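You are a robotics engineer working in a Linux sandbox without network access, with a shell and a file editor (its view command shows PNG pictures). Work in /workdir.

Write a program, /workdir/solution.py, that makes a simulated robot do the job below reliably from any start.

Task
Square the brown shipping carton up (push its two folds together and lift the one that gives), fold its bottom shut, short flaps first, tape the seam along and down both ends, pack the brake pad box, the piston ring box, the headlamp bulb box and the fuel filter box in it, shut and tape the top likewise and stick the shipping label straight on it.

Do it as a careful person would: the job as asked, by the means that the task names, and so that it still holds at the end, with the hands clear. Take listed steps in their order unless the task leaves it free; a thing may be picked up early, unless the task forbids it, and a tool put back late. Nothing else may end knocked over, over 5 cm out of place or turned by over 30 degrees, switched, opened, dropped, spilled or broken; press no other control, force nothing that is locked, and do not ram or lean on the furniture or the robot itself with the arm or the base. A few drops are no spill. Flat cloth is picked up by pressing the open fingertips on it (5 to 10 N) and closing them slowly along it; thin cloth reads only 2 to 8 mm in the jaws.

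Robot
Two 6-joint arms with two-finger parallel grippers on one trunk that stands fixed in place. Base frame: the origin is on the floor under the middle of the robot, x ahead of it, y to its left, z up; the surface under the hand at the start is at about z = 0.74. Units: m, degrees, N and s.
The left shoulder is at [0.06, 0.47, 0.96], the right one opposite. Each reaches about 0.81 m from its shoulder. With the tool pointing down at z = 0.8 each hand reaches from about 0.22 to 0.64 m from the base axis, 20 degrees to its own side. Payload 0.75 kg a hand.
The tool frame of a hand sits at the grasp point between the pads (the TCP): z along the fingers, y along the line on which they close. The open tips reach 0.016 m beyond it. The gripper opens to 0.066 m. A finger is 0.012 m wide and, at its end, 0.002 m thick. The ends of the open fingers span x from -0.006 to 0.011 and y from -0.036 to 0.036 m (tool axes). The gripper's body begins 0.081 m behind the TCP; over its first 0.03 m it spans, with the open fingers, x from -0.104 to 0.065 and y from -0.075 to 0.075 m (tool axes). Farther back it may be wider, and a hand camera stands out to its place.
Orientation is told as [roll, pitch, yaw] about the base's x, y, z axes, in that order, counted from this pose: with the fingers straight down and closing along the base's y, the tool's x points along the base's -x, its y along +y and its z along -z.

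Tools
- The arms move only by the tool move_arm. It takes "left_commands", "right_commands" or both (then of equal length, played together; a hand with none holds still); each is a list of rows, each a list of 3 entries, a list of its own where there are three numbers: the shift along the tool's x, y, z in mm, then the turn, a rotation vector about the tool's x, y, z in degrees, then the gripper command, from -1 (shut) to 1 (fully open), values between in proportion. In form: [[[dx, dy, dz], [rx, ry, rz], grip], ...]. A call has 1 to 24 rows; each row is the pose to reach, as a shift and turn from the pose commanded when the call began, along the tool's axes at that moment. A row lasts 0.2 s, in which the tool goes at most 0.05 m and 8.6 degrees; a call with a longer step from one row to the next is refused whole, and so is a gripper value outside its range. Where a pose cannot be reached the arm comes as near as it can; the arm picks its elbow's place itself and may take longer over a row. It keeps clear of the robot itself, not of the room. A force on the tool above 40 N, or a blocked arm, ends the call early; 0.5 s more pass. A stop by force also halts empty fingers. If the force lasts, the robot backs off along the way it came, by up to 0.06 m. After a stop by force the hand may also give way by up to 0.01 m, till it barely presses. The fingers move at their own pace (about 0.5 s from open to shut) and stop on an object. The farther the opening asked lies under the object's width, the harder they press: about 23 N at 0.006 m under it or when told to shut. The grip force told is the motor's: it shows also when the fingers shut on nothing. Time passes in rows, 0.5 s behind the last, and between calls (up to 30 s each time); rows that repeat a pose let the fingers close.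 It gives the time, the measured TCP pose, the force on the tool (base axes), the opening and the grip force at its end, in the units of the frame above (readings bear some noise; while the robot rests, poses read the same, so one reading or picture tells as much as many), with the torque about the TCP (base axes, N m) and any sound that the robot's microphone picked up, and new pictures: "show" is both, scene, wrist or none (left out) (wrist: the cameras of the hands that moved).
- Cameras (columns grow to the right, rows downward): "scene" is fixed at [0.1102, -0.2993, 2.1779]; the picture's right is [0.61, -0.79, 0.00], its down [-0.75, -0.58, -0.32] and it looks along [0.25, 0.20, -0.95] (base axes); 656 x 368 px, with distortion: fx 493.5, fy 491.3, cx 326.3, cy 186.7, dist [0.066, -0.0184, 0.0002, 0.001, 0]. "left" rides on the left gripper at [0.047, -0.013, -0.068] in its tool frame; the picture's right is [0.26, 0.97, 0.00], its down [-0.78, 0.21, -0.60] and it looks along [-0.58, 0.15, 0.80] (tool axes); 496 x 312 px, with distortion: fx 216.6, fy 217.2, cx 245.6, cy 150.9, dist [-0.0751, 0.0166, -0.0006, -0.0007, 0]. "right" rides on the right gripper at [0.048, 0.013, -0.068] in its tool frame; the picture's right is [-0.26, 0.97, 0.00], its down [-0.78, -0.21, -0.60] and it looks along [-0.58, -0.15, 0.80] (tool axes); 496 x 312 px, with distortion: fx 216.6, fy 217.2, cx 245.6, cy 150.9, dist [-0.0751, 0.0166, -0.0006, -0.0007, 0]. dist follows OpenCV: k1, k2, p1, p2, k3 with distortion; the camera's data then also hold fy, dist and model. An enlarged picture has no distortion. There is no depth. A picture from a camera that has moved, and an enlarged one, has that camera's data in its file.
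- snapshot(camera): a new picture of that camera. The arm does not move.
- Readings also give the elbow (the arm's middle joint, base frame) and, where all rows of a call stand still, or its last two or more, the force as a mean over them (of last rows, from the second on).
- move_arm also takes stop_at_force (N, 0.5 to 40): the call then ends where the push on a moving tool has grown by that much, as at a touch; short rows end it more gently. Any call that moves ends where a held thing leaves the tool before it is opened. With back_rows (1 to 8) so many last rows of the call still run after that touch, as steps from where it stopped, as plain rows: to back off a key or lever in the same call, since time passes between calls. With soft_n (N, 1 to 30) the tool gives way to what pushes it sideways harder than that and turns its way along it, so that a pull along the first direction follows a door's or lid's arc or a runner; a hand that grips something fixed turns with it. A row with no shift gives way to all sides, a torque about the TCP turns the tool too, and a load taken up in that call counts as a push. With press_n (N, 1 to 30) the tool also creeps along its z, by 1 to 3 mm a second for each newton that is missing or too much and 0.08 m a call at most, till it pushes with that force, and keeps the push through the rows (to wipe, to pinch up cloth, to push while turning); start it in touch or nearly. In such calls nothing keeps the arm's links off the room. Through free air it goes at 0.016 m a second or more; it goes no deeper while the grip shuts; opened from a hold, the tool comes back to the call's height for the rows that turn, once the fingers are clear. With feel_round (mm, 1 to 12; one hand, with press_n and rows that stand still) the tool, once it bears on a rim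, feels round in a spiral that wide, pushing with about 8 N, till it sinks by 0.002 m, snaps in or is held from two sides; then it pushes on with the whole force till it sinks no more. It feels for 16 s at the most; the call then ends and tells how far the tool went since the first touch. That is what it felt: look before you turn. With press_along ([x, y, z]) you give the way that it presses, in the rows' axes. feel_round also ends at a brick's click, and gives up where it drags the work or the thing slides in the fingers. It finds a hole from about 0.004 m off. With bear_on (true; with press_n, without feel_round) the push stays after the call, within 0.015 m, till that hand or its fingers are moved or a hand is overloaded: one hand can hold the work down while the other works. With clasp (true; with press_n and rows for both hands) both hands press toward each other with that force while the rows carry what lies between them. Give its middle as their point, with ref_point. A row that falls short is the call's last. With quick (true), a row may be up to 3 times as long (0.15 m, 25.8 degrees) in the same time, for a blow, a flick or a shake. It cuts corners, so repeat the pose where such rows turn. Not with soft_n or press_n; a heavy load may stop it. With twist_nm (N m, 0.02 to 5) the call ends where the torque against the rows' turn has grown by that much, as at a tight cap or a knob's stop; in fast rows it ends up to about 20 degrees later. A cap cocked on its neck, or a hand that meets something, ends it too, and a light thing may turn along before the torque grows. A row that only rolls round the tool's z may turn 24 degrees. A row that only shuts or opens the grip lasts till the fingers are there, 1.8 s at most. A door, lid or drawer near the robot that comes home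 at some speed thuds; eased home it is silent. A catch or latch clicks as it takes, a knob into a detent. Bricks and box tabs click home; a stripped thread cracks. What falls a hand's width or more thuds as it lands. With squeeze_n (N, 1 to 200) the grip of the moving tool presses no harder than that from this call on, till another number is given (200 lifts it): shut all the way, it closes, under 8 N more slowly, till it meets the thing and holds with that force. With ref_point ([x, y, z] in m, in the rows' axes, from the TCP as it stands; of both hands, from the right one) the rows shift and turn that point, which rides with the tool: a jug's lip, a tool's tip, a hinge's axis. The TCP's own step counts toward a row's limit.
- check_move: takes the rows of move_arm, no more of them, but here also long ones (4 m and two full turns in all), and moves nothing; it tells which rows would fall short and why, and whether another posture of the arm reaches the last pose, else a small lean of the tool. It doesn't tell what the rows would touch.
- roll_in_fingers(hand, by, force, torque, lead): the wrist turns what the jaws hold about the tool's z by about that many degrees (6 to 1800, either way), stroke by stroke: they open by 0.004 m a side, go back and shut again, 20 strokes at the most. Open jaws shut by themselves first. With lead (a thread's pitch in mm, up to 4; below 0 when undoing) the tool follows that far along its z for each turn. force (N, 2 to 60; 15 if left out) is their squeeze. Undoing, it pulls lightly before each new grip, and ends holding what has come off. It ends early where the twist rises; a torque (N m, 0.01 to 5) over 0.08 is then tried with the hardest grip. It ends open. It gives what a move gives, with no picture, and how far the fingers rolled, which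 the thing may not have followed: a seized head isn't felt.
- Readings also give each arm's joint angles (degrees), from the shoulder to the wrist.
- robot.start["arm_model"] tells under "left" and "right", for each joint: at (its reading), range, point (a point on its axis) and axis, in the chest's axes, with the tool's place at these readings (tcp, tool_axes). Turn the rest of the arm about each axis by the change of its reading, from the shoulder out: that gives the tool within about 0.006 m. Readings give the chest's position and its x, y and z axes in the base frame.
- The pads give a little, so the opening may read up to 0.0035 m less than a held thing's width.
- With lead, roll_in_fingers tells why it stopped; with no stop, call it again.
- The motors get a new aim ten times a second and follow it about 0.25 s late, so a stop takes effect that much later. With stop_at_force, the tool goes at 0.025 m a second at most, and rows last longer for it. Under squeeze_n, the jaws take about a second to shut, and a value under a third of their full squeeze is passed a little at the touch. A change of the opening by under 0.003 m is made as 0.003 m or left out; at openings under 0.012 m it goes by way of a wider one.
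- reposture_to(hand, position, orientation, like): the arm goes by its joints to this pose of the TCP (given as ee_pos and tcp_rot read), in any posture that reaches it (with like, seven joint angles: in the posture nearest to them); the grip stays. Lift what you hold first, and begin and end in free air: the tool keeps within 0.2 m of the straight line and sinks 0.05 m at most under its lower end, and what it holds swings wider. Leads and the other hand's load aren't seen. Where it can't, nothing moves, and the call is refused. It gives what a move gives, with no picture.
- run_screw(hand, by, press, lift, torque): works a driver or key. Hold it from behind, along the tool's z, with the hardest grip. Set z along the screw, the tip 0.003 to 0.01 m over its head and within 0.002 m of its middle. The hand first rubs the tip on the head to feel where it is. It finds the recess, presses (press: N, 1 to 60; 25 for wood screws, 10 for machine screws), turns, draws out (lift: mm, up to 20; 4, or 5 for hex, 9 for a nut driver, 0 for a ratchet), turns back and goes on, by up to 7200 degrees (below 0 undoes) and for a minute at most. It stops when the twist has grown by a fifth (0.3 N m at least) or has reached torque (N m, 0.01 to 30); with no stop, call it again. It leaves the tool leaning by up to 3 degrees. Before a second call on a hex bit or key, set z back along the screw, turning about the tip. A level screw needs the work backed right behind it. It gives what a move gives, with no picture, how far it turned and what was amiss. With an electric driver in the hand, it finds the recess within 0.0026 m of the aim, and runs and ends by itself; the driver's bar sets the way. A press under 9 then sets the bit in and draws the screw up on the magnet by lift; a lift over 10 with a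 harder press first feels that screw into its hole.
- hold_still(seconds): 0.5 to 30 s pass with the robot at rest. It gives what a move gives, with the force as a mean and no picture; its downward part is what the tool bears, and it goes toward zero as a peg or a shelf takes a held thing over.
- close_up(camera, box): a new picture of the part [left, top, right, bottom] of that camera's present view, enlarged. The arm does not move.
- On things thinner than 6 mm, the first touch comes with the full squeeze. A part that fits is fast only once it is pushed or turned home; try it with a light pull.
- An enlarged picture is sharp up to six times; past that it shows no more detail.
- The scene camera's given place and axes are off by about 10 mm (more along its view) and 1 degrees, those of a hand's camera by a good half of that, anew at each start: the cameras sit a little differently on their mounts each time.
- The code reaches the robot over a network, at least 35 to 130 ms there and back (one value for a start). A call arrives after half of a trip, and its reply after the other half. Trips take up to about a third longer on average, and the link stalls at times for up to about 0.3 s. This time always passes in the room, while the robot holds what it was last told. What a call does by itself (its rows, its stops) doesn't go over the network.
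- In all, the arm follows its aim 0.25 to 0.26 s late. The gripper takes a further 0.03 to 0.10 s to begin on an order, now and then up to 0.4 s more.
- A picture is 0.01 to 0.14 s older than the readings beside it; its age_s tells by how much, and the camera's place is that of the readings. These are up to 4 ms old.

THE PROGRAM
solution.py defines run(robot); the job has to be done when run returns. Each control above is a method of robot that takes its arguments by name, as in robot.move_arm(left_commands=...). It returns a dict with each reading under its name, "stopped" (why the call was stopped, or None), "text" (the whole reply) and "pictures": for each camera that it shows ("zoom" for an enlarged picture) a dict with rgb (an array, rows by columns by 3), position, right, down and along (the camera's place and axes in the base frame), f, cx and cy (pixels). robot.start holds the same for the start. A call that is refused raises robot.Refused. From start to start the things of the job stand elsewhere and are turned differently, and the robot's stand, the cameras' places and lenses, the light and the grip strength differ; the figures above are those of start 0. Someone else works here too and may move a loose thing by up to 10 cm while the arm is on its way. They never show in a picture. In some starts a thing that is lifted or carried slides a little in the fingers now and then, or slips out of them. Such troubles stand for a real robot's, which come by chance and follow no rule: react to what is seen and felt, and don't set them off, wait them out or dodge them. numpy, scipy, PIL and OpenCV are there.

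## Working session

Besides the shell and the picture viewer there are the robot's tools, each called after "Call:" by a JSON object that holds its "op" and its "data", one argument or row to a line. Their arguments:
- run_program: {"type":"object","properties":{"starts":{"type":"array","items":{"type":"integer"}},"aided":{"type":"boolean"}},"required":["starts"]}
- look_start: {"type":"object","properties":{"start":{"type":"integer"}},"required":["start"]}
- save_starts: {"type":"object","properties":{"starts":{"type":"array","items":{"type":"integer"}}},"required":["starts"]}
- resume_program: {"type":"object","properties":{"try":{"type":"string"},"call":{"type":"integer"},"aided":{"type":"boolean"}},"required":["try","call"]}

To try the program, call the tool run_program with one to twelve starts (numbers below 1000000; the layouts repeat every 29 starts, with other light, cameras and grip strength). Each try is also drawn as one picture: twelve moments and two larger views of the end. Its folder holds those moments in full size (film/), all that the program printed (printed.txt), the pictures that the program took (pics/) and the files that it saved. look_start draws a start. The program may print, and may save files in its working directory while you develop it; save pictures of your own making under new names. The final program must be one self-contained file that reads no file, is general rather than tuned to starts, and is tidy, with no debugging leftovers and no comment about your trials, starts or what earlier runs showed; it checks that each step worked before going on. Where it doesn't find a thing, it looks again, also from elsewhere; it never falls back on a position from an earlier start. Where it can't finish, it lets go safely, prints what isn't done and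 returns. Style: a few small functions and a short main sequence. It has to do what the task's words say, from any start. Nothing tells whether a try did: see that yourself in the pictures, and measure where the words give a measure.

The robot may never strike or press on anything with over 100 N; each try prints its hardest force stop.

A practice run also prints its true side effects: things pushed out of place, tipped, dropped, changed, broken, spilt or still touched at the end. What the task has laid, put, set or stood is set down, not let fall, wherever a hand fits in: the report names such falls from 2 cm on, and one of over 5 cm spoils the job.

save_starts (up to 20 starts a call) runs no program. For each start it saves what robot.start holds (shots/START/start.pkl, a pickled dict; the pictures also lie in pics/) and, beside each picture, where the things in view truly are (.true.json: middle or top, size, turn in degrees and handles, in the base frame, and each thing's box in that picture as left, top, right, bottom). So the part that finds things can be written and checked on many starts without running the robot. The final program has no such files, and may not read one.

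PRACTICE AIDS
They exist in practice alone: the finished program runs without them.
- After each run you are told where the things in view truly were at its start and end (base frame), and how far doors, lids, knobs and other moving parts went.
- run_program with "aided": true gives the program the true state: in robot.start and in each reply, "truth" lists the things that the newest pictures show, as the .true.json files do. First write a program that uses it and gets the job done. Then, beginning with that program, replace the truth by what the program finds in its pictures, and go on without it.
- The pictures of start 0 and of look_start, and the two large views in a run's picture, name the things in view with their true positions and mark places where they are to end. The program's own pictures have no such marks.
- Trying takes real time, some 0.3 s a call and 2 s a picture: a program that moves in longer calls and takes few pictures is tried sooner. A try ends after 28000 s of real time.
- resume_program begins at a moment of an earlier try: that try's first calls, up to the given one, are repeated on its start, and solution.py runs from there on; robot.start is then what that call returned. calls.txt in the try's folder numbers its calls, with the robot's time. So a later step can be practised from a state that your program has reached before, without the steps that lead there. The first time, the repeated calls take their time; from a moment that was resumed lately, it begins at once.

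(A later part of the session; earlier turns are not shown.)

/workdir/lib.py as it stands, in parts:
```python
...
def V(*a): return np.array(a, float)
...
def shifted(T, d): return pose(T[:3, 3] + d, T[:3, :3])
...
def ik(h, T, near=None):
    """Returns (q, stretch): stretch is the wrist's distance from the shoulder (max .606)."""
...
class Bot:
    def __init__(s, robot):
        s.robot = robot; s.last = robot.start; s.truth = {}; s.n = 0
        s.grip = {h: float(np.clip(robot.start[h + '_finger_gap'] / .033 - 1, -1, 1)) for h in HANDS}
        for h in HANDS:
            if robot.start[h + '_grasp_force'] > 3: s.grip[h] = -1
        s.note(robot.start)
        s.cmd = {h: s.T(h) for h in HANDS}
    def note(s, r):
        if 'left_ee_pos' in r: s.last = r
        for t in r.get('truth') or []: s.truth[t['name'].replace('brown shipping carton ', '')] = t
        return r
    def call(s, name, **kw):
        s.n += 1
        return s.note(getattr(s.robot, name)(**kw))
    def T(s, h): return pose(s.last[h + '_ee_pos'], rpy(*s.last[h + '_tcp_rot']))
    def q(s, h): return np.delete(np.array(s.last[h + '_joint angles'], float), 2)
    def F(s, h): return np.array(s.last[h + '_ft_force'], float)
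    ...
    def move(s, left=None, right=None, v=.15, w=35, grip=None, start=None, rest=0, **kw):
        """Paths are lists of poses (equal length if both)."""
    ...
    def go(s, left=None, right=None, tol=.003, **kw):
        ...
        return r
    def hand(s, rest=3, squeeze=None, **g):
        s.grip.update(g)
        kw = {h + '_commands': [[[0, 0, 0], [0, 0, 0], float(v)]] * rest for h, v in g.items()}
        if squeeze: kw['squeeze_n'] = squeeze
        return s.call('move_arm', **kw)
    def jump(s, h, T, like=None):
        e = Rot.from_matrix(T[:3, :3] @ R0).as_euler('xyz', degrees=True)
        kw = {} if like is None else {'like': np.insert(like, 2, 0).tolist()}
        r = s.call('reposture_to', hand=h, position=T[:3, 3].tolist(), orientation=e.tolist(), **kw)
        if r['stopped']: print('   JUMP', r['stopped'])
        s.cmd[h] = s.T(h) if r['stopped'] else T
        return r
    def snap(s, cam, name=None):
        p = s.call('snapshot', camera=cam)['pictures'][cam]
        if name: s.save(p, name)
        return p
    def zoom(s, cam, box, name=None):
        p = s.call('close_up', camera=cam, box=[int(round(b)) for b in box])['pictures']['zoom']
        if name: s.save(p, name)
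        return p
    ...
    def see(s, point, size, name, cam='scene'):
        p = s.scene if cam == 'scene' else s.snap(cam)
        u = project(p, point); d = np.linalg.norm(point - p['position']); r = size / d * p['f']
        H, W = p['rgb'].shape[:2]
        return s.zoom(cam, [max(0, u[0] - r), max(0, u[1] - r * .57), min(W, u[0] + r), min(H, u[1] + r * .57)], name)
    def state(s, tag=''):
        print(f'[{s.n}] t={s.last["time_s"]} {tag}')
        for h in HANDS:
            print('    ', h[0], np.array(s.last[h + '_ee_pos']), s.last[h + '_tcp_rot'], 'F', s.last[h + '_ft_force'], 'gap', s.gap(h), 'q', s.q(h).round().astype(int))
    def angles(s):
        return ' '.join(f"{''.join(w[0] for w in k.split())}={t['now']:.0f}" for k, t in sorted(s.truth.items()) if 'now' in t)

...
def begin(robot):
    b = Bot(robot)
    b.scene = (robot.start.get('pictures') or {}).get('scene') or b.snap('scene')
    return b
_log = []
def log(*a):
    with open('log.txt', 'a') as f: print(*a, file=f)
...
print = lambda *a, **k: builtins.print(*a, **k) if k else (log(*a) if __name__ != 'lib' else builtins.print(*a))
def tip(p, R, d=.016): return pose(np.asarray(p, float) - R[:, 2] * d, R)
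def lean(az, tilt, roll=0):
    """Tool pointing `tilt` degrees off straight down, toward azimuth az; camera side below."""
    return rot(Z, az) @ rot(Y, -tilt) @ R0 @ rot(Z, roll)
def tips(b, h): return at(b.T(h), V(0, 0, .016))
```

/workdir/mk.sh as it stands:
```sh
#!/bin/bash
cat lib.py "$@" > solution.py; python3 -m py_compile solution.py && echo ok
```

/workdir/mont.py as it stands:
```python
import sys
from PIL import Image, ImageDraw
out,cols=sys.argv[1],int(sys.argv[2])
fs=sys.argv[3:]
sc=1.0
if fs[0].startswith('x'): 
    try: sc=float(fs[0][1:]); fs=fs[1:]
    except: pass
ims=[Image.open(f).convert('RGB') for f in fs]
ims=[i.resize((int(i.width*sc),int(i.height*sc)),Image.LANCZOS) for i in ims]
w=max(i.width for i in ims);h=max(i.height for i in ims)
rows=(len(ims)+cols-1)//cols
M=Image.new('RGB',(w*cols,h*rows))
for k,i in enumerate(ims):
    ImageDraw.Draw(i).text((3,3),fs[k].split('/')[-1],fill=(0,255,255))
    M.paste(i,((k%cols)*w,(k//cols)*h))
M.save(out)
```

View /workdir/v/a.png

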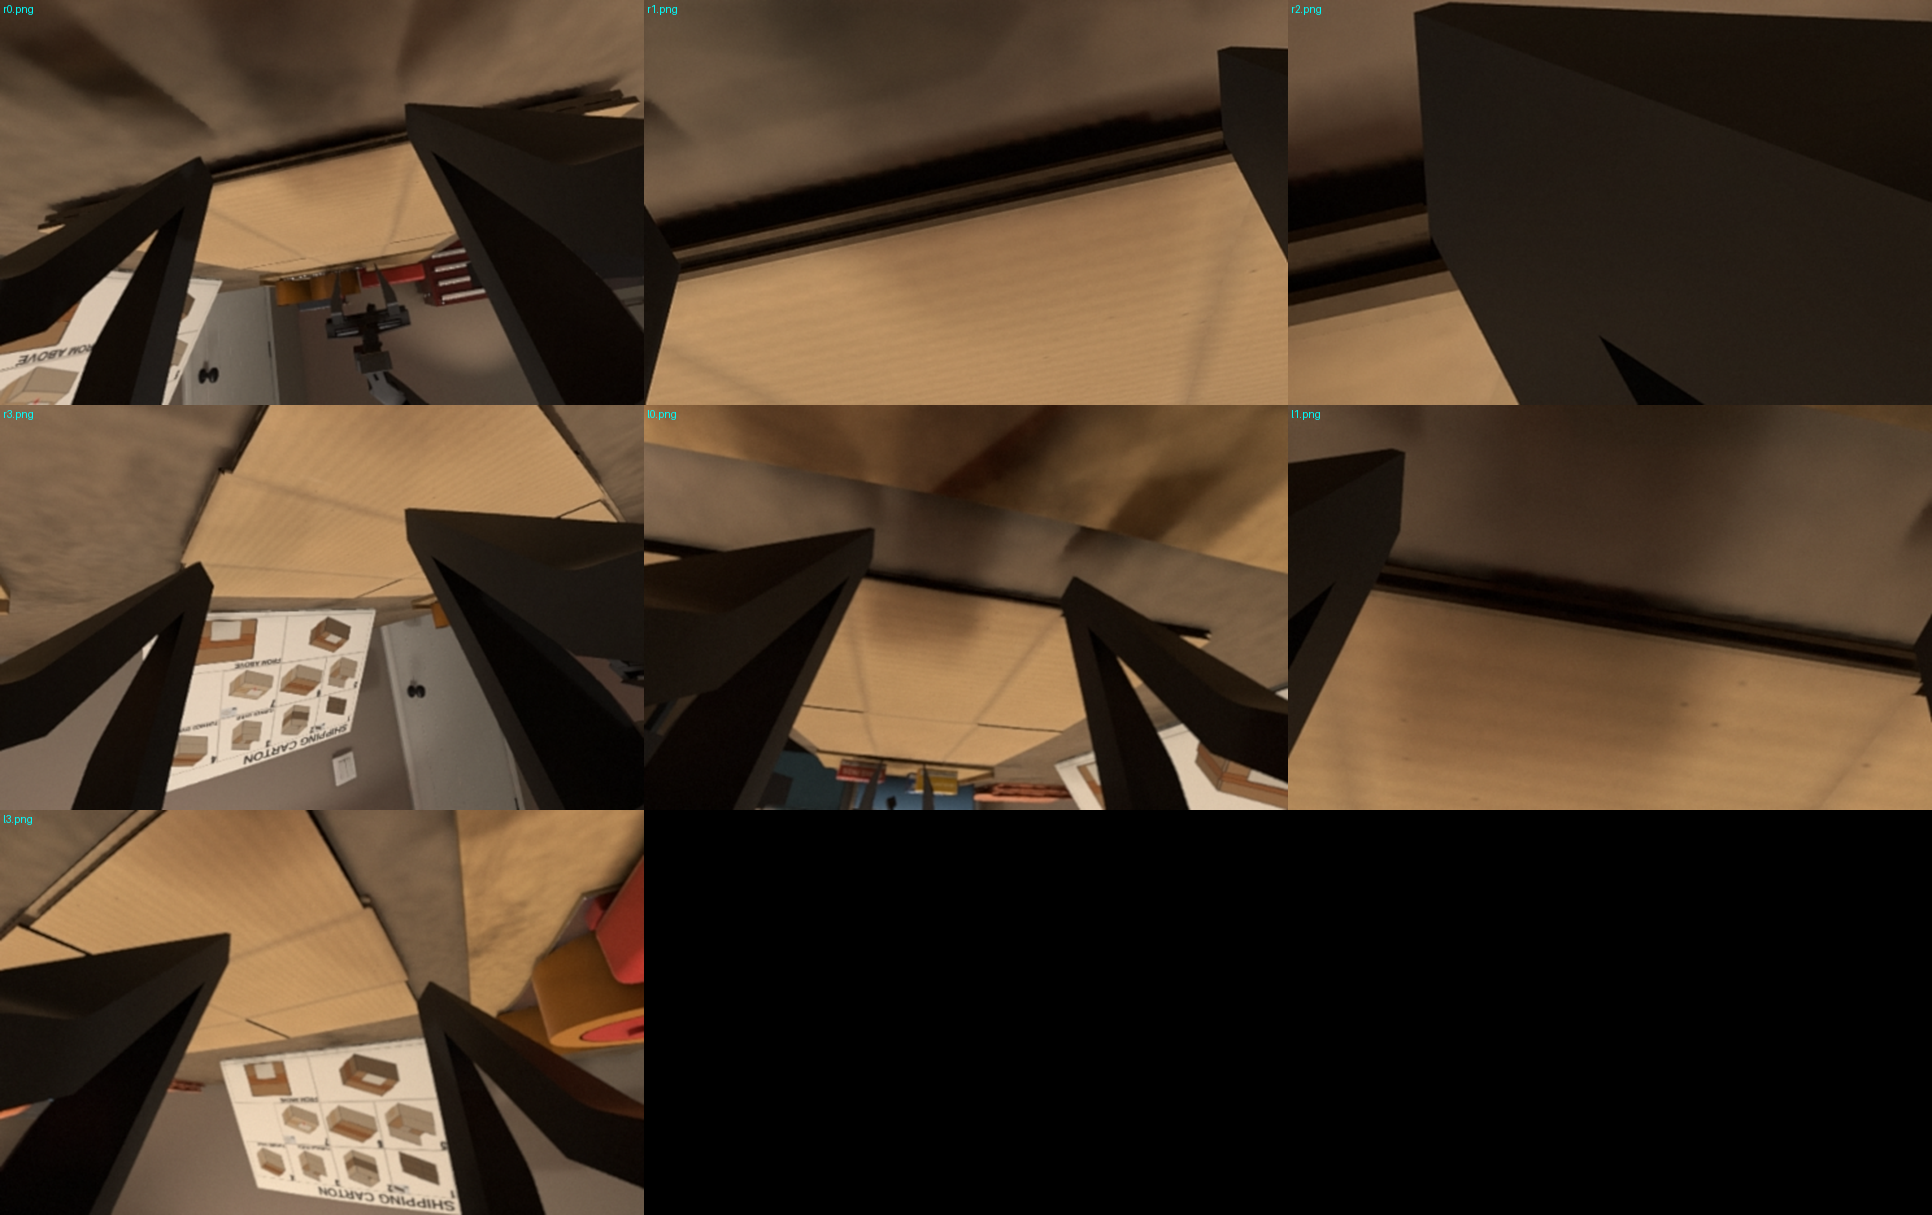

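```bash
cd /workdir; python3 - <<'EOF'
s=open('lib.py').read()
s=s.replace("        return s.zoom(cam, [max(0, u[0] - r)","        u = np.clip(u, 5, [W - 5, H - 5])\n        return s.zoom(cam, [max(0, u[0] - r)")
s=s.replace("""    def hand(s, rest""","""    def raw(s, **kw):
        r = s.call('move_arm', **kw)
        extra = [l for l in r['text'].split('\\n') if not l.startswith(('left', 'right', 'chest', 'time_s'))]
        if extra: print('   NOTE', s.n, ' | '.join(extra)[:400])
        return r
    def hand(s, rest""")
open('lib.py','w').write(s)
EOF
cat > e2.py <<'EOF'
def run(robot):
    b = begin(robot)
    RL, RR = lean(-90, 10), lean(90, 25)
    def rep(*a): log(b.n, *a, 'L', tips(b,'left'), b.F('left'), 'R', tips(b,'right'), b.F('right'), b.truth['left wall']['now'], b.truth['left wall']['pivot'], b.truth['back wall']['pivot'])
    b.move(left=tip(V(.47,.268,.80), RL), right=tip(V(.47,-.19,.80), RR))
    for zl, zr in ((.743,.749),(.744,.751),(.745,.748)):
        y=b.truth['left wall']['pivot'][1]-.075; x=b.truth['left wall']['pivot'][0]
        b.jump('left',tip(V(x,.262+y,.78), RL)); b.jump('right',tip(V(x,-.18+y,.78), RR))
        b.go(left=tip(V(x,.258+y,zl), RL), right=tip(V(x,-.178+y,zr), RR), v=.06, tol=.0012); rep('at')
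        b.move(left=shifted(b.cmd['left'],V(0,-.022,0)), right=shifted(b.cmd['right'],V(0,.022,0)), v=.06); rep('in')
        for n in (15,30):
            b.move(left=b.cmd['left'], right=b.cmd['right'], rest=12, clasp=True, press_n=n, show='scene'); rep('clasp',n)
        if b.truth['left wall']['now']>3: break
        b.move(right=shifted(b.cmd['right'],V(0,0,.03)),left=b.cmd['left'],v=.03,rest=5,clasp=True,press_n=30, show='scene'); rep('lift')
        if b.truth['left wall']['now']>3: break
        b.move(right=shifted(b.cmd['right'],V(0,0,-.03)),left=b.cmd['left'],v=.03,rest=5,clasp=True,press_n=2, show='scene'); rep('down')
        b.move(left=shifted(b.cmd['left'],V(0,.03,0)), right=shifted(b.cmd['right'],V(0,-.03,0)), v=.06, show='scene'); rep('out')
    b.snap('left','l2'); b.snap('right','r2'); b.see(V(.47,.04,.78),.3,'s2')
    log(b.n)
EOF
./mk.sh e2.py
```

```text
ok
```

Call:
{"op": "run_program", "data": {
  "starts": [0],
  "aided": true
}}

```text
start 0: the program ran to its end; ended at 54 s after 37 calls; force stops 3, the hardest at 40 N; side effects: spares carton is still touched; spares carton right is still touched; spares carton left is still touched; picture: runs/010_start0/film.png
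truly, at the start (base frame, m): brake pad box middle [0.385, -0.308, 0.764], turned -11.0 degrees; brown shipping carton inside top [0.425, 0.125, 0.828], turned -90.0 degrees; piston ring box middle [0.372, -0.407, 0.76], turned -4.0 degrees; headlamp bulb box middle [0.534, -0.327, 0.769], turned -6.0 degrees; fuel filter box middle [0.521, -0.426, 0.768], turned -9.0 degrees; shipping label middle [0.555, 0.522, 0.824], turned -90.0 degrees; brown shipping carton left bottom flap middle [0.38, 0.16, 0.749], turned to 0.0 degrees (shut 90.0, open 0.0); brown shipping carton front bottom flap middle [0.376, 0.125, 0.742], turned to 0.0 degrees (shut 90.0, open 0.0); brown shipping carton left wall middle [0.47, 0.16, 0.749], turned to 2.0 degrees (shut 90.0, open 0.0); brown shipping carton back bottom flap middle [0.376, -0.045, 0.752], turned to 0.0 degrees (shut 90.0, open 0.0); brown shipping carton back wall middle [0.47, -0.045, 0.752], turned to 178.0 degrees (shut 90.0, open 0.0); brown shipping carton left top flap middle [0.56, 0.16, 0.749], turned to 0.0 degrees (shut 90.0, open 0.0); brown shipping carton front top flap middle [0.564, 0.125, 0.742], turned to 0.0 degrees (shut 90.0, open 0.0); brown shipping carton back top flap middle [0.564, -0.045, 0.752], turned to 0.0 degrees (shut 90.0, open 0.0); spares board middle [0.463, -0.368, 0.75], turned -97.0 degrees; red tape gun middle [0.494, 0.375, 0.778], turned 0.0 degrees
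truly, at the end (base frame, m): brown shipping carton middle [0.576, 0.135, 0.742], turned -89.0 degrees; brake pad box middle [0.385, -0.308, 0.764], turned -11.0 degrees; brown shipping carton inside top [0.531, 0.134, 0.829], turned -89.0 degrees; headlamp bulb box middle [0.534, -0.327, 0.769], turned -6.0 degrees; fuel filter box middle [0.521, -0.426, 0.768], turned -9.0 degrees; shipping label middle [0.555, 0.522, 0.824], turned -90.0 degrees; brown shipping carton left wall middle [0.575, 0.17, 0.749], turned to 2.0 degrees (shut 90.0, open 0.0); brown shipping carton right wall middle [0.58, -0.07, 0.746], turned to 2.0 degrees (shut 90.0, open 0.0); brown shipping carton left top flap middle [0.665, 0.172, 0.75], turned to -1.1 degrees (shut 90.0, open 0.0); brown shipping carton left bottom flap middle [0.485, 0.168, 0.75], turned to -0.9 degrees (shut 90.0, open 0.0); brown shipping carton right top flap middle [0.669, -0.069, 0.746], turned to 0.0 degrees (shut 90.0, open 0.0); brown shipping carton back wall middle [0.579, -0.035, 0.752], turned to 178.0 degrees (shut 90.0, open 0.0); red tape gun middle [0.494, 0.375, 0.778], turned 0.0 degrees; brown shipping carton right bottom flap middle [0.49, -0.072, 0.746], turned to 0.9 degrees (shut 90.0, open 0.0); brown shipping carton front top flap middle [0.67, 0.136, 0.743], turned to 1.1 degrees (shut 90.0, open 0.0); brown shipping carton front bottom flap middle [0.482, 0.133, 0.743], turned to 1.2 degrees (shut 90.0, open 0.0)
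truly, parts that move: brown shipping carton left bottom flap turns from 90 (shut) to 0 (open) degrees: 0 at the start, -0.9 to 0 on the way, -0.9 at the end; brown shipping carton front bottom flap turns from 90 (shut) to 0 (open) degrees: 0 at the start, 0 to 1.2 on the way, 1.2 at the end; brown shipping carton left wall turns from 90 (shut) to 0 (open) degrees: 2 at the start, 2 to 2.2 on the way, 2 at the end; brown shipping carton back bottom flap turns from 90 (shut) to 0 (open) degrees: 0 at the start, -0.5 to 0 on the way, -0.5 at the end; brown shipping carton back wall turns from 90 (shut) to 0 (open) degrees: 178 at the start, 177.8 to 178 on the way, 178 at the end; brown shipping carton left top flap turns from 90 (shut) to 0 (open) degrees: 0 at the start, -1.5 to 0 on the way, -1.1 at the end; brown shipping carton front top flap turns from 90 (shut) to 0 (open) degrees: 0 at the start, 0 to 1.9 on the way, 1.1 at the end; brown shipping carton back top flap turns from 90 (shut) to 0 (open) degrees: 0 at the start, -0.7 to 0 on the way, -0.7 at the end
```

```bash
cd /workdir; R=$(ls -d runs/* | tail -1); cat $R/log.txt
```

```text
6 at L [0.469 0.26  0.742] [-9.8  6.9 18.3] R [ 0.468 -0.174  0.747] [-5.2 -2.4  2.2] 2.0 [0.47, 0.075, 0.75] [0.47, -0.165, 0.75]
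7 in L [0.474 0.257 0.742] [-18.3  16.9  21.1] R [ 0.472 -0.16   0.747] [-6.6 -6.1  3.1] 2.0 [0.471, 0.083, 0.75] [0.476, -0.157, 0.751]
8 clasp 15 L [0.491 0.255 0.743] [-5.2 17.  12.1] R [ 0.478 -0.16   0.746] [-13.2 -18.2  13. ] 2.0 [0.486, 0.083, 0.751] [0.483, -0.157, 0.751]
   NOTE 9 stops so far: 1, the hardest at 40 N | stopped in row 4 (right hand): the force on the tool passed its limit at 40 N (the readings are from after the stop); the commanded pose is now the measured one
9 clasp 30 L [0.499 0.255 0.743] [ 2.9 -0.5  2.6] R [ 0.485 -0.16   0.746] [ 3.8 -0.3  3.5] 2.0 [0.493, 0.083, 0.75] [0.49, -0.157, 0.751]
   NOTE 10 stops so far: 1, the hardest at 40 N
10 lift L [0.518 0.258 0.744] [-9.  24.3  4. ] R [ 0.514 -0.159  0.764] [-10.4 -24.9   1.8] 2.1 [0.516, 0.085, 0.757] [0.52, -0.154, 0.767]
   NOTE 11 stops so far: 1, the hardest at 40 N
11 down L [0.509 0.257 0.743] [7.1 5.8 3.8] R [ 0.507 -0.16   0.747] [ 8.2 -5.9  7.2] 2.1 [0.514, 0.085, 0.75] [0.513, -0.155, 0.751]
   NOTE 12 stops so far: 1, the hardest at 40 N
12 out L [0.497 0.256 0.743] [ 8.3 -3.7  0. ] R [ 0.493 -0.163  0.747] [9.6 4.3 1.7] 2.0 [0.509, 0.082, 0.75] [0.503, -0.158, 0.75]
   NOTE 15 stops so far: 1, the hardest at 40 N
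   NOTE 16 stops so far: 1, the hardest at 40 N
   NOTE 17 stops so far: 1, the hardest at 40 N
17 at L [0.509 0.266 0.742] [-2.8  3.2  1.7] R [ 0.509 -0.17   0.748] [-4.1 -3.   1.9] 2.0 [0.509, 0.082, 0.75] [0.503, -0.158, 0.75]
   NOTE 18 stops so far: 1, the hardest at 40 N
18 in L [0.517 0.254 0.743] [-7.2  6.7  3.4] R [ 0.515 -0.161  0.747] [-2.7 -5.7  1.1] 2.0 [0.514, 0.082, 0.751] [0.51, -0.158, 0.752]
   NOTE 19 stops so far: 1, the hardest at 40 N
19 clasp 15 L [0.528 0.255 0.743] [-7.6 15.4  7.5] R [ 0.525 -0.16   0.747] [-12.  -19.1  10.6] 2.0 [0.524, 0.083, 0.751] [0.521, -0.157, 0.751]
   NOTE 20 stops so far: 2, the hardest at 40 N | stopped in row 7 (right hand): the force on the tool passed its limit at 40 N (the readings are from after the stop); the commanded pose is now the measured one
20 clasp 30 L [0.539 0.257 0.743] [ 2.2 -0.4  2.2] R [ 0.54  -0.159  0.747] [4.3 1.8 3.6] 2.1 [0.537, 0.084, 0.75] [0.535, -0.156, 0.751]
   NOTE 21 stops so far: 2, the hardest at 40 N
21 lift L [0.56  0.258 0.745] [-10.2  20.1   4. ] R [ 0.57  -0.159  0.767] [-11.1 -21.2   3.2] 2.2 [0.562, 0.086, 0.758] [0.567, -0.154, 0.77]
   NOTE 22 stops so far: 2, the hardest at 40 N
22 down L [0.556 0.257 0.745] [11.1  5.7  3.7] R [ 0.565 -0.161  0.748] [ 8.6 -7.8  8.4] 2.2 [0.557, 0.085, 0.751] [0.561, -0.155, 0.751]
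   NOTE 23 stops so far: 2, the hardest at 40 N
23 out L [0.542 0.256 0.742] [ 9.2 -2.9 -0.8] R [ 0.55  -0.162  0.748] [12.9  3.   3.5] 2.0 [0.545, 0.084, 0.75] [0.547, -0.156, 0.75]
   NOTE 26 stops so far: 2, the hardest at 40 N
   NOTE 27 stops so far: 2, the hardest at 40 N
   NOTE 28 stops so far: 2, the hardest at 40 N
28 at L [0.544 0.266 0.742] [-5.6  1.8  1.1] R [ 0.546 -0.172  0.747] [-3.3 -6.3 15.5] 2.0 [0.545, 0.084, 0.75] [0.547, -0.156, 0.75]
   NOTE 29 stops so far: 2, the hardest at 40 N
29 in L [0.548 0.251 0.743] [-8.1  5.1  2. ] R [ 0.553 -0.165  0.747] [-11.  -12.8  13.1] 2.0 [0.547, 0.078, 0.75] [0.546, -0.162, 0.751]
   NOTE 30 stops so far: 2, the hardest at 40 N
30 clasp 15 L [0.56  0.255 0.742] [-8.5 15.4  3.6] R [ 0.564 -0.16   0.747] [-16.4 -20.9  17.3] 2.1 [0.559, 0.083, 0.751] [0.558, -0.157, 0.751]
   NOTE 31 stops so far: 3, the hardest at 40 N | stopped in row 5 (right hand): the force on the tool passed its limit at 40 N (the readings are from after the stop); the commanded pose is now the measured one
31 clasp 30 L [0.57  0.258 0.742] [ 3.7 -0.6  2.4] R [ 0.576 -0.158  0.748] [7.5 4.1 4. ] 2.2 [0.569, 0.085, 0.751] [0.569, -0.155, 0.751]
   NOTE 32 stops so far: 3, the hardest at 40 N
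32 lift L [0.591 0.259 0.745] [-12.1  19.    3.6] R [ 0.605 -0.158  0.77 ] [-13.4 -21.    2.3] 2.0 [0.594, 0.087, 0.759] [0.6, -0.153, 0.772]
   NOTE 33 stops so far: 3, the hardest at 40 N
33 down L [0.587 0.258 0.745] [13.1  5.6  3.8] R [ 0.601 -0.16   0.748] [ 9.  -7.3  8.9] 2.0 [0.59, 0.086, 0.751] [0.595, -0.154, 0.751]
   NOTE 34 stops so far: 3, the hardest at 40 N
34 out L [0.574 0.257 0.744] [11.4 -1.7  1.8] R [ 0.587 -0.16   0.749] [13.1  1.7  3.7] 2.0 [0.577, 0.085, 0.75] [0.581, -0.155, 0.751]
37
```

```bash
cd /workdir; sed -i "s/'chest', 'time_s'))\]/'chest', 'time_s', 'stops so'))]/" lib.py; cat > e2.py <<'EOF'
def run(robot):
    b = begin(robot)
    RL, RR = lean(-90, 30, 90), lean(90, 30, -90)
    def rep(*a): log(b.n, *a, 'L', tips(b,'left'), b.F('left'), 'R', tips(b,'right'), b.F('right'), b.truth['left wall']['now'], b.truth['left wall']['pivot'], b.truth['back wall']['pivot'])
    log(ik('left',tip(V(.47,.24,.74), RL)), ik('right',tip(V(.47,-.19,.74), RR)))
    b.move(left=tip(V(.47,.265,.80), lean(0,0)), right=tip(V(.47,-.21,.85), RR), grip=dict(left=-1,right=-1))
    b.move(left=tip(V(.47,.265,.742), lean(0,0)), v=.05)
    b.move(left=tip(V(.46,.21,.742), lean(0,0)), v=.05, show='scene'); rep('pushed')
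    b.move(left=tip(V(.46,.23,.80), lean(0,0)))
    b.move(left=tip(V(.46,.23,.80), RL))
    for zr in (.751,.748,.744):
        y=b.truth['left wall']['pivot'][1]-.075; x=b.truth['left wall']['pivot'][0]
        b.jump('left',tip(V(x,.258+y,.78), RL)); b.jump('right',tip(V(x,-.178+y,.78), RR))
        b.go(left=tip(V(x,.256+y,.748), RL), right=tip(V(x,-.176+y,zr+.003), RR), v=.06, tol=.002); rep('at')
        b.move(left=shifted(b.cmd['left'],V(0,0,-.008)), right=shifted(b.cmd['right'],V(0,0,-.003)), v=.03); rep('at')
        b.move(left=shifted(b.cmd['left'],V(-.003,-.022,0)), right=shifted(b.cmd['right'],V(-.003,.022,0)), v=.06, show='wrist'); rep('in')
        for k in range(3):
            b.move(left=shifted(b.cmd['left'],V(-.006,-.012,0)), right=shifted(b.cmd['right'],V(-.006,.012,.002)), v=.06, show='wrist'); rep('in')
        if b.truth['left wall']['now']>3: break
        b.move(right=shifted(b.cmd['right'],V(0,0,.03)),v=.03, show='wrist'); rep('lift')
        if b.truth['left wall']['now']>3: break
        b.move(right=shifted(b.cmd['right'],V(0,0,-.03)),v=.03)
        b.move(left=shifted(b.cmd['left'],V(0.02,.06,0)), right=shifted(b.cmd['right'],V(0.02,-.06,0)), v=.06, show='scene'); rep('out')
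    b.snap('left','l2'); b.snap('right','r2'); b.see(V(.47,.04,.78),.3,'s2')
    log(b.n)
EOF
./mk.sh e2.py
```

```text
ok
```

Call:
{"op": "run_program", "data": {
  "starts": [0],
  "aided": true
}}

```text
start 0: the program ran to its end; ended at 38 s after 21 calls; force stops 0; side effects: spares carton is still touched; spares carton right is still touched; spares carton back is still touched; picture: runs/011_start0/film.png
truly, at the start (base frame, m): brake pad box middle [0.385, -0.308, 0.764], turned -11.0 degrees; brown shipping carton inside top [0.425, 0.125, 0.828], turned -90.0 degrees; piston ring box middle [0.372, -0.407, 0.76], turned -4.0 degrees; headlamp bulb box middle [0.534, -0.327, 0.769], turned -6.0 degrees; fuel filter box middle [0.521, -0.426, 0.768], turned -9.0 degrees; shipping label middle [0.555, 0.522, 0.824], turned -90.0 degrees; brown shipping carton left bottom flap middle [0.38, 0.16, 0.749], turned to 0.0 degrees (shut 90.0, open 0.0); brown shipping carton front bottom flap middle [0.376, 0.125, 0.742], turned to 0.0 degrees (shut 90.0, open 0.0); brown shipping carton left wall middle [0.47, 0.16, 0.749], turned to 2.0 degrees (shut 90.0, open 0.0); brown shipping carton back bottom flap middle [0.376, -0.045, 0.752], turned to 0.0 degrees (shut 90.0, open 0.0); brown shipping carton back wall middle [0.47, -0.045, 0.752], turned to 178.0 degrees (shut 90.0, open 0.0); brown shipping carton left top flap middle [0.56, 0.16, 0.749], turned to 0.0 degrees (shut 90.0, open 0.0); brown shipping carton front top flap middle [0.564, 0.125, 0.742], turned to 0.0 degrees (shut 90.0, open 0.0); brown shipping carton back top flap middle [0.564, -0.045, 0.752], turned to 0.0 degrees (shut 90.0, open 0.0); spares board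 middle [0.463, -0.368, 0.75], turned -97.0 degrees; red tape gun middle [0.494, 0.375, 0.778], turned 0.0 degrees
truly, at the end (base frame, m): brown shipping carton middle [0.477, 0.09, 0.744], turned -89.0 degrees; brake pad box middle [0.385, -0.308, 0.764], turned -11.0 degrees; brown shipping carton inside top [0.432, 0.088, 0.83], turned -89.0 degrees; piston ring box middle [0.372, -0.407, 0.76], turned -4.0 degrees; headlamp bulb box middle [0.534, -0.327, 0.769], turned -6.0 degrees; fuel filter box middle [0.521, -0.426, 0.768], turned -9.0 degrees; shipping label middle [0.555, 0.522, 0.824], turned -90.0 degrees; brown shipping carton left wall middle [0.476, 0.125, 0.76], turned to 8.2 degrees (shut 90.0, open 0.0); brown shipping carton right wall middle [0.479, -0.115, 0.753], turned to 8.2 degrees (shut 90.0, open 0.0); brown shipping carton left top flap middle [0.566, 0.127, 0.76], turned to 0.0 degrees (shut 90.0, open 0.0); brown shipping carton back wall middle [0.479, -0.079, 0.769], turned to 171.8 degrees (shut 90.0, open 0.0); brown shipping carton left bottom flap middle [0.386, 0.124, 0.76], turned to 0.0 degrees (shut 90.0, open 0.0); brown shipping carton right top flap middle [0.569, -0.114, 0.753], turned to -0.0 degrees (shut 90.0, open 0.0); brown shipping carton back bottom flap middle [0.385, -0.08, 0.769], turned to 0.0 degrees (shut 90.0, open 0.0); brown shipping carton front top flap middle [0.57, 0.091, 0.744], turned to 0.0 degrees (shut 90.0, open 0.0); brown shipping carton front bottom flap middle [0.383, 0.088, 0.744], turned to 0.0 degrees (shut 90.0, open 0.0)
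truly, parts that move: brown shipping carton left bottom flap turns from 90 (shut) to 0 (open) degrees: 0 at the start, 0 to 0 on the way, 0 at the end; brown shipping carton front bottom flap turns from 90 (shut) to 0 (open) degrees: 0 at the start, 0 to 0 on the way, 0 at the end; brown shipping carton left wall turns from 90 (shut) to 0 (open) degrees: 2 at the start, 2 to 8.2 on the way, 8.2 at the end; brown shipping carton back bottom flap turns from 90 (shut) to 0 (open) degrees: 0 at the start, 0 to 0 on the way, 0 at the end; brown shipping carton back wall turns from 90 (shut) to 0 (open) degrees: 178 at the start, 171.8 to 178 on the way, 171.8 at the end; brown shipping carton left top flap turns from 90 (shut) to 0 (open) degrees: 0 at the start, 0 to 0 on the way, 0 at the end; brown shipping carton front top flap turns from 90 (shut) to 0 (open) degrees: 0 at the start, 0 to 0 on the way, 0 at the end; brown shipping carton back top flap turns from 90 (shut) to 0 (open) degrees: 0 at the start, 0 to 0 on the way, 0 at the end
```

```bash
cd /workdir; R=$(ls -d runs/* | tail -1); cat $R/log.txt
```

```text
(array([ 16.571,  38.727, 101.164,  46.873,  41.043, 160.121]), np.float64(0.4290325694213983)) (array([ 22.759,  40.814,  96.57 ,  46.079,  39.8  , 167.264]), np.float64(0.4458351103539591))
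4 pushed L [0.459 0.21  0.745] [-5.5  4.6  2.9] R [ 0.464 -0.206  0.858] [-4.4 -1.7  1.2] 2.0 [0.469, 0.039, 0.75] [0.476, -0.201, 0.75]
12 at L [0.469 0.22  0.746] [-3.3  1.   0.6] R [ 0.469 -0.212  0.752] [-2.5 -1.9  0.6] 2.0 [0.469, 0.039, 0.75] [0.476, -0.201, 0.75]
13 at L [0.47  0.219 0.743] [-4.4  2.2  1.4] R [ 0.47  -0.211  0.752] [-2.5 -1.1  2.3] 2.0 [0.469, 0.039, 0.75] [0.476, -0.201, 0.75]
14 in L [0.473 0.21  0.742] [-5.6  6.8  3.9] R [ 0.472 -0.204  0.752] [-5.3 -6.9  3.9] 2.0 [0.472, 0.039, 0.75] [0.478, -0.201, 0.749]
15 in L [0.476 0.21  0.741] [-5.2 11.8 10.1] R [ 0.474 -0.203  0.752] [ -5.3 -12.4   5.6] 2.0 [0.473, 0.039, 0.75] [0.48, -0.201, 0.749]
16 in L [0.479 0.209 0.741] [-3.8 16.3  9.9] R [ 0.475 -0.203  0.751] [ -3.  -16.3   7.5] 2.0 [0.476, 0.039, 0.75] [0.482, -0.201, 0.749]
17 in L [0.481 0.209 0.741] [-1.  20.8 13.1] R [ 0.478 -0.203  0.75 ] [ -0.6 -18.5   0.8] 2.4 [0.479, 0.04, 0.752] [0.484, -0.2, 0.748]
18 lift L [0.481 0.209 0.741] [-0.2 20.8 13.8] R [ 0.474 -0.201  0.768] [  5.1 -16.6  -4.4] 8.1 [0.477, 0.041, 0.769] [0.481, -0.199, 0.765]
21
```

```bash
cd /workdir; python3 - <<'EOF'
s=open('lib.py').read()
s=s.replace("""        s.n += 1
        return s.note(""","""        s.dump(); s.n += 1
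        return s.note(""")
s=s.replace("""    def T(s, h):""","""    def dump(s):
        with open('state.pkl', 'ab') as f: pickle.dump(dict(n=s.n, cmd=s.cmd, grip=s.grip, truth=s.truth, mem=s.mem), f)
    def T(s, h):""")
s=s.replace("s.truth = {}; s.n = 0","s.truth = {}; s.n = 0; s.mem = {}")
s=s.replace("""    b = Bot(robot)
""","""    b = Bot(robot)
    if 'STATE' in globals():
        import base64; b.__dict__.update(pickle.loads(base64.b64decode(STATE)))
""")
open('lib.py','w').write(s)
EOF
cat > mk.sh <<'EOF'
#!/bin/bash
# usage: mk.sh [-r RUN CALL] files...
: > /tmp/state.py
if [ "$1" = "-r" ]; then
python3 - $2 $3 > /tmp/state.py <<'PY'
import sys, pickle, base64, glob
f=open(glob.glob(f'runs/{int(sys.argv[1]):03d}_*/state.pkl')[0],'rb'); got=None
while True:
    try: s=pickle.load(f)
    except EOFError: break
    if s['n']==int(sys.argv[2]): got=s
assert got
print('STATE =', repr(base64.b64encode(pickle.dumps(got))))
PY
shift 3
fi
cat /tmp/state.py lib.py "$@" > solution.py; python3 -m py_compile solution.py && echo ok
EOF
cat > e2.py <<'EOF'
def run(robot):
    b = begin(robot)
    RL, RR = lean(-90, 30, 90), lean(90, 30, -90)
    def rep(*a): log(b.n, *a, 'L', tips(b,'left'), b.F('left'), 'R', tips(b,'right'), b.F('right'), b.truth['left wall']['now'], b.truth['left wall']['pivot'], b.truth['back wall']['pivot'])
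    b.move(left=tip(V(.47,.265,.80), lean(0,0)), right=tip(V(.47,-.21,.85), RR), grip=dict(left=-1,right=-1))
    b.move(left=tip(V(.47,.265,.742), lean(0,0)), v=.05)
    b.move(left=tip(V(.46,.21,.742), lean(0,0)), v=.05, show='scene'); rep('pushed')
    b.move(left=tip(V(.46,.23,.80), lean(0,0)))
    b.move(left=tip(V(.46,.23,.80), RL))
    zr=.751
    y=b.truth['left wall']['pivot'][1]-.075; x=b.truth['left wall']['pivot'][0]
    b.jump('left',tip(V(x,.258+y,.78), RL)); b.jump('right',tip(V(x,-.178+y,.78), RR))
    b.go(left=tip(V(x,.256+y,.748), RL), right=tip(V(x,-.176+y,zr+.003), RR), v=.06, tol=.002); rep('at')
    b.move(left=shifted(b.cmd['left'],V(0,0,-.008)), right=shifted(b.cmd['right'],V(0,0,-.003)), v=.03); rep('at')
    b.move(left=shifted(b.cmd['left'],V(-.003,-.022,0)), right=shifted(b.cmd['right'],V(-.003,.022,0)), v=.06, show='wrist'); rep('in')
    for k in range(3):
        b.move(left=shifted(b.cmd['left'],V(-.006,-.012,0)), right=shifted(b.cmd['right'],V(-.006,.012,.002)), v=.06, show='wrist'); rep('in')
    b.move(right=shifted(b.cmd['right'],V(0,0,.03)),v=.03, show='wrist'); rep('lift')
    A = V(x,.245+y,.741); B = V(x,.005+y,.744)
    for th,pre in ((15,.035),(25,.025),(35,.02),(45,.015),(55,.012),(65,.01),(75,.01),(85,.01),(95,.01)):
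        C = B+.172*V(0,-np.cos(np.radians(th)),np.sin(np.radians(th)))
        s = V(0,-.06*min(1,th/60),0)
        b.move(left=tip(A+s+pre*V(-.4,-1,0), lean(-90,30+17*min(1,max(0,th-30)/40),90)), right=tip(C+s+pre*V(-.4,1,0),lean(90,30+20*min(1,th/40),-90)), v=.05, w=15, show='both'); rep(th)
        if th in (45,95): b.see(V(.47,.04,.8),.3,f's{th}')
    b.move(right=shifted(b.cmd['right'],V(0,-.05,0)), show='both'); rep('off')
    b.move(right=shifted(b.cmd['right'],V(0,-.1,0.05)), show='both'); rep('off')
    b.call('hold_still',seconds=10); b.see(V(.47,.04,.8),.3,'s2'); b.snap('scene'); rep('10 s')
    b.dump()
EOF
./mk.sh e2.py
```

```text
ok
```

Call:
{"op": "run_program", "data": {
  "starts": [0],
  "aided": true
}}

```text
start 0: the program ran to its end; ended at 62 s after 34 calls; force stops 0; side effects: spares carton is still touched; picture: runs/012_start0/film.png
truly, at the start (base frame, m): brake pad box middle [0.385, -0.308, 0.764], turned -11.0 degrees; brown shipping carton inside top [0.425, 0.125, 0.828], turned -90.0 degrees; piston ring box middle [0.372, -0.407, 0.76], turned -4.0 degrees; headlamp bulb box middle [0.534, -0.327, 0.769], turned -6.0 degrees; fuel filter box middle [0.521, -0.426, 0.768], turned -9.0 degrees; shipping label middle [0.555, 0.522, 0.824], turned -90.0 degrees; brown shipping carton left bottom flap middle [0.38, 0.16, 0.749], turned to 0.0 degrees (shut 90.0, open 0.0); brown shipping carton front bottom flap middle [0.376, 0.125, 0.742], turned to 0.0 degrees (shut 90.0, open 0.0); brown shipping carton left wall middle [0.47, 0.16, 0.749], turned to 2.0 degrees (shut 90.0, open 0.0); brown shipping carton back bottom flap middle [0.376, -0.045, 0.752], turned to 0.0 degrees (shut 90.0, open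 0.0); brown shipping carton back wall middle [0.47, -0.045, 0.752], turned to 178.0 degrees (shut 90.0, open 0.0); brown shipping carton left top flap middle [0.56, 0.16, 0.749], turned to 0.0 degrees (shut 90.0, open 0.0); brown shipping carton front top flap middle [0.564, 0.125, 0.742], turned to 0.0 degrees (shut 90.0, open 0.0); brown shipping carton back top flap middle [0.564, -0.045, 0.752], turned to 0.0 degrees (shut 90.0, open 0.0); spares board middle [0.463, -0.368, 0.75], turned -97.0 degrees; red tape gun middle [0.494, 0.375, 0.778], turned 0.0 degrees
truly, at the end (base frame, m): brown shipping carton middle [0.477, 0.041, 0.742], turned -91.0 degrees; brake pad box middle [0.385, -0.308, 0.764], turned -11.0 degrees; brown shipping carton inside top [0.432, 0.042, 0.828], turned -91.0 degrees; piston ring box middle [0.372, -0.407, 0.76], turned -4.0 degrees; fuel filter box middle [0.521, -0.426, 0.768], turned -9.0 degrees; shipping label middle [0.555, 0.522, 0.824], turned -90.0 degrees; brown shipping carton left wall middle [0.478, 0.085, 0.782], turned to 25.5 degrees (shut 90.0, open 0.0); brown shipping carton left top flap middle [0.568, 0.084, 0.782], turned to 0.0 degrees (shut 90.0, open 0.0); brown shipping carton left bottom flap middle [0.388, 0.087, 0.782], turned to 0.0 degrees (shut 90.0, open 0.0); brown shipping carton front top flap middle [0.571, 0.04, 0.742], turned to 0.0 degrees (shut 90.0, open 0.0); brown shipping carton front bottom flap middle [0.383, 0.043, 0.742], turned to 0.6 degrees (shut 90.0, open 0.0); brown shipping carton back wall middle [0.475, -0.112, 0.819], turned to 154.5 degrees (shut 90.0, open 0.0); brown shipping carton right wall middle [0.474, -0.156, 0.779], turned to 25.5 degrees (shut 90.0, open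 0.0); brown shipping carton back bottom flap middle [0.381, -0.111, 0.819], turned to 0.0 degrees (shut 90.0, open 0.0); brown shipping carton right bottom flap middle [0.384, -0.155, 0.779], turned to 0.2 degrees (shut 90.0, open 0.0); red tape gun middle [0.494, 0.375, 0.778], turned 0.0 degrees
truly, parts that move: brown shipping carton left bottom flap turns from 90 (shut) to 0 (open) degrees: 0 at the start, 0 to 0 on the way, 0 at the end; brown shipping carton front bottom flap turns from 90 (shut) to 0 (open) degrees: 0 at the start, 0 to 0.6 on the way, 0.6 at the end; brown shipping carton left wall turns from 90 (shut) to 0 (open) degrees: 2 at the start, 2 to 93 on the way, 25.5 at the end; brown shipping carton back bottom flap turns from 90 (shut) to 0 (open) degrees: 0 at the start, 0 to 0 on the way, 0 at the end; brown shipping carton back wall turns from 90 (shut) to 0 (open) degrees: 178 at the start, 87 to 178 on the way, 154.5 at the end; brown shipping carton left top flap turns from 90 (shut) to 0 (open) degrees: 0 at the start, 0 to 0 on the way, 0 at the end; brown shipping carton front top flap turns from 90 (shut) to 0 (open) degrees: 0 at the start, 0 to 0 on the way, 0 at the end; brown shipping carton back top flap turns from 90 (shut) to 0 (open) degrees: 0 at the start, 0 to 0 on the way, 0 at the end
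```

```bash
cd /workdir; R=$(ls -d runs/* | tail -1); tail -n +8 $R/log.txt; python3 mont.py v/a.png 3 $R/s45.png $R/s95.png $R/s2.png
```

```text
18 lift L [0.482 0.209 0.741] [ 1.  20.  12.6] R [ 0.473 -0.201  0.768] [  4.1 -18.2  -3.3] 7.5 [0.478, 0.041, 0.767] [0.482, -0.199, 0.766]
19 15 L [0.482 0.205 0.742] [-5.5 19.8 16.2] R [ 0.465 -0.204  0.773] [ 4.1 -8.1 -1.9] 9.0 [0.475, 0.038, 0.771] [0.473, -0.202, 0.771]
20 25 L [0.482 0.198 0.742] [-5.5 16.5 14.6] R [ 0.465 -0.209  0.798] [ 6.2 -6.5 -2.9] 10.5 [0.475, 0.033, 0.784] [0.472, -0.207, 0.795]
21 35 L [0.482 0.19  0.742] [-5.4 16.1 15. ] R [ 0.469 -0.21   0.824] [ 6.6 -6.5 -3.9] 18.0 [0.476, 0.032, 0.806] [0.475, -0.207, 0.82]
22 45 L [0.481 0.177 0.742] [-4.5 14.4 14.1] R [ 0.467 -0.202  0.848] [ 2.3 -6.7 -1.8] 36.2 [0.475, 0.04, 0.845] [0.474, -0.2, 0.843]
24 55 L [0.482 0.168 0.742] [ 0.6 11.1  8.5] R [ 0.472 -0.195  0.869] [-0.9 -7.4 -1.6] 45.3 [0.477, 0.048, 0.865] [0.479, -0.192, 0.864]
25 65 L [0.484 0.165 0.742] [ 0.8 13.  11.2] R [ 0.475 -0.177  0.887] [-1.1 -8.6  2.4] 54.5 [0.479, 0.066, 0.883] [0.481, -0.174, 0.881]
26 75 L [0.485 0.164 0.742] [1.7 8.7 9.9] R [ 0.475 -0.142  0.907] [-2.2 -7.7  6.7] 68.8 [0.479, 0.101, 0.903] [0.481, -0.139, 0.902]
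27 85 L [0.484 0.163 0.742] [1.6 7.7 8.4] R [ 0.474 -0.108  0.918] [-2.5 -6.4  8.2] 81.5 [0.479, 0.136, 0.914] [0.481, -0.104, 0.911]
28 95 L [0.484 0.163 0.742] [1.7 8.2 9.4] R [ 0.473 -0.075  0.92 ] [-2.8 -4.1  8.3] 92.9 [0.478, 0.169, 0.916] [0.48, -0.071, 0.913]
30 off L [0.484 0.163 0.742] [2.6 8.7 8.8] R [ 0.473 -0.12   0.915] [ 4.8 -0.4  8.6] 77.3 [0.479, 0.124, 0.911] [0.48, -0.116, 0.909]
31 off L [0.484 0.162 0.742] [3.6 6.8 8.5] R [ 0.464 -0.218  0.951] [ 6.6  2.2 -1.8] 25.5 [0.477, 0.009, 0.817] [0.473, -0.231, 0.817]
34 10 s L [0.483 0.162 0.742] [3.4 6.8 7.6] R [ 0.462 -0.218  0.951] [ 3.6  1.4 -1.9] 25.5 [0.477, 0.008, 0.817] [0.473, -0.232, 0.817]
```

View /workdir/v/a.png

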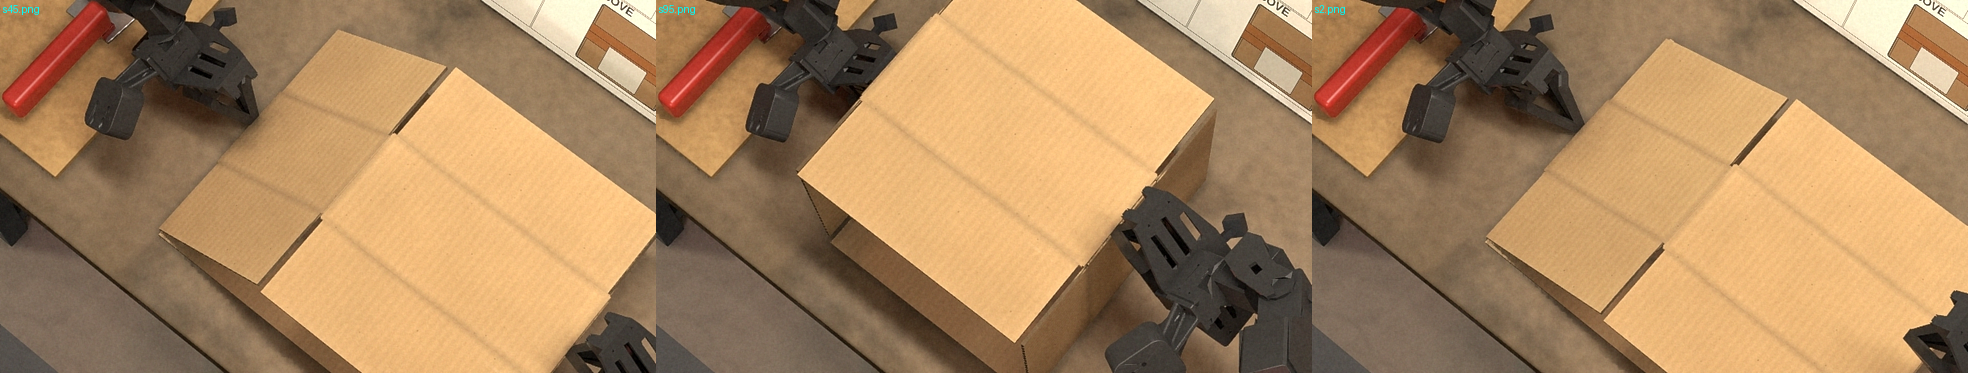

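```bash
cd /workdir; cat > e4.py <<'EOF'
def run(robot):
    b = begin(robot)
    def rep(*a): log(b.n, *a, 'L', tips(b,'left'), b.F('left'), 'R', tips(b,'right'), b.F('right'), b.angles())
    b.move(right=shifted(b.cmd['right'],V(0,-.008,-.002)), v=.03)
    b.move(left=shifted(b.cmd['left'],V(0,.035,.02)), v=.05, show='scene'); rep('left off')
    R = lean(-50,65,0)
    b.move(left=[shifted(b.cmd['left'],V(0,.02,.12)), tip(V(.36,.22,.87),R)], show='both'); rep('ready')
    H = np.array(b.truth['left bottom flap']['pivot']); H[2]=.85; log(H)
    def P(a): return tip(H+.065*V(-np.cos(np.radians(a)),-np.sin(np.radians(a)),0), lean(-60+.45*max(a,0),70,0))
    for top,wait in ((45,0),(90,0),(105,0),(105,30)):
        b.move(left=[P(a) for a in np.linspace(-20,top,8)], v=.06, show='both'); rep('in',top)
        if wait: b.call('hold_still',seconds=wait)
        if top==105: b.snap('left','l1')
        b.move(left=[P(a) for a in np.linspace(top,-20,8)], v=.04, show='both'); rep('out')
    b.move(left=[P(a) for a in np.linspace(-20,100,8)], v=.06, show='both'); rep('in')
    b.move(right=shifted(b.cmd['right'],V(0,-.03,0.01)), v=.02, show='both'); rep('right off')
    b.move(right=shifted(b.cmd['right'],V(0,-.03,0.03)), v=.02, show='both'); rep('right off')
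    b.move(left=[P(a) for a in np.linspace(100,-20,8)], v=.04, show='both'); rep('out')
    b.see(V(.47,.04,.8),.3,'s2'); b.snap('left','l2')
    b.dump()
EOF
./mk.sh -r 12 28 e4.py
```

```text
ok
```

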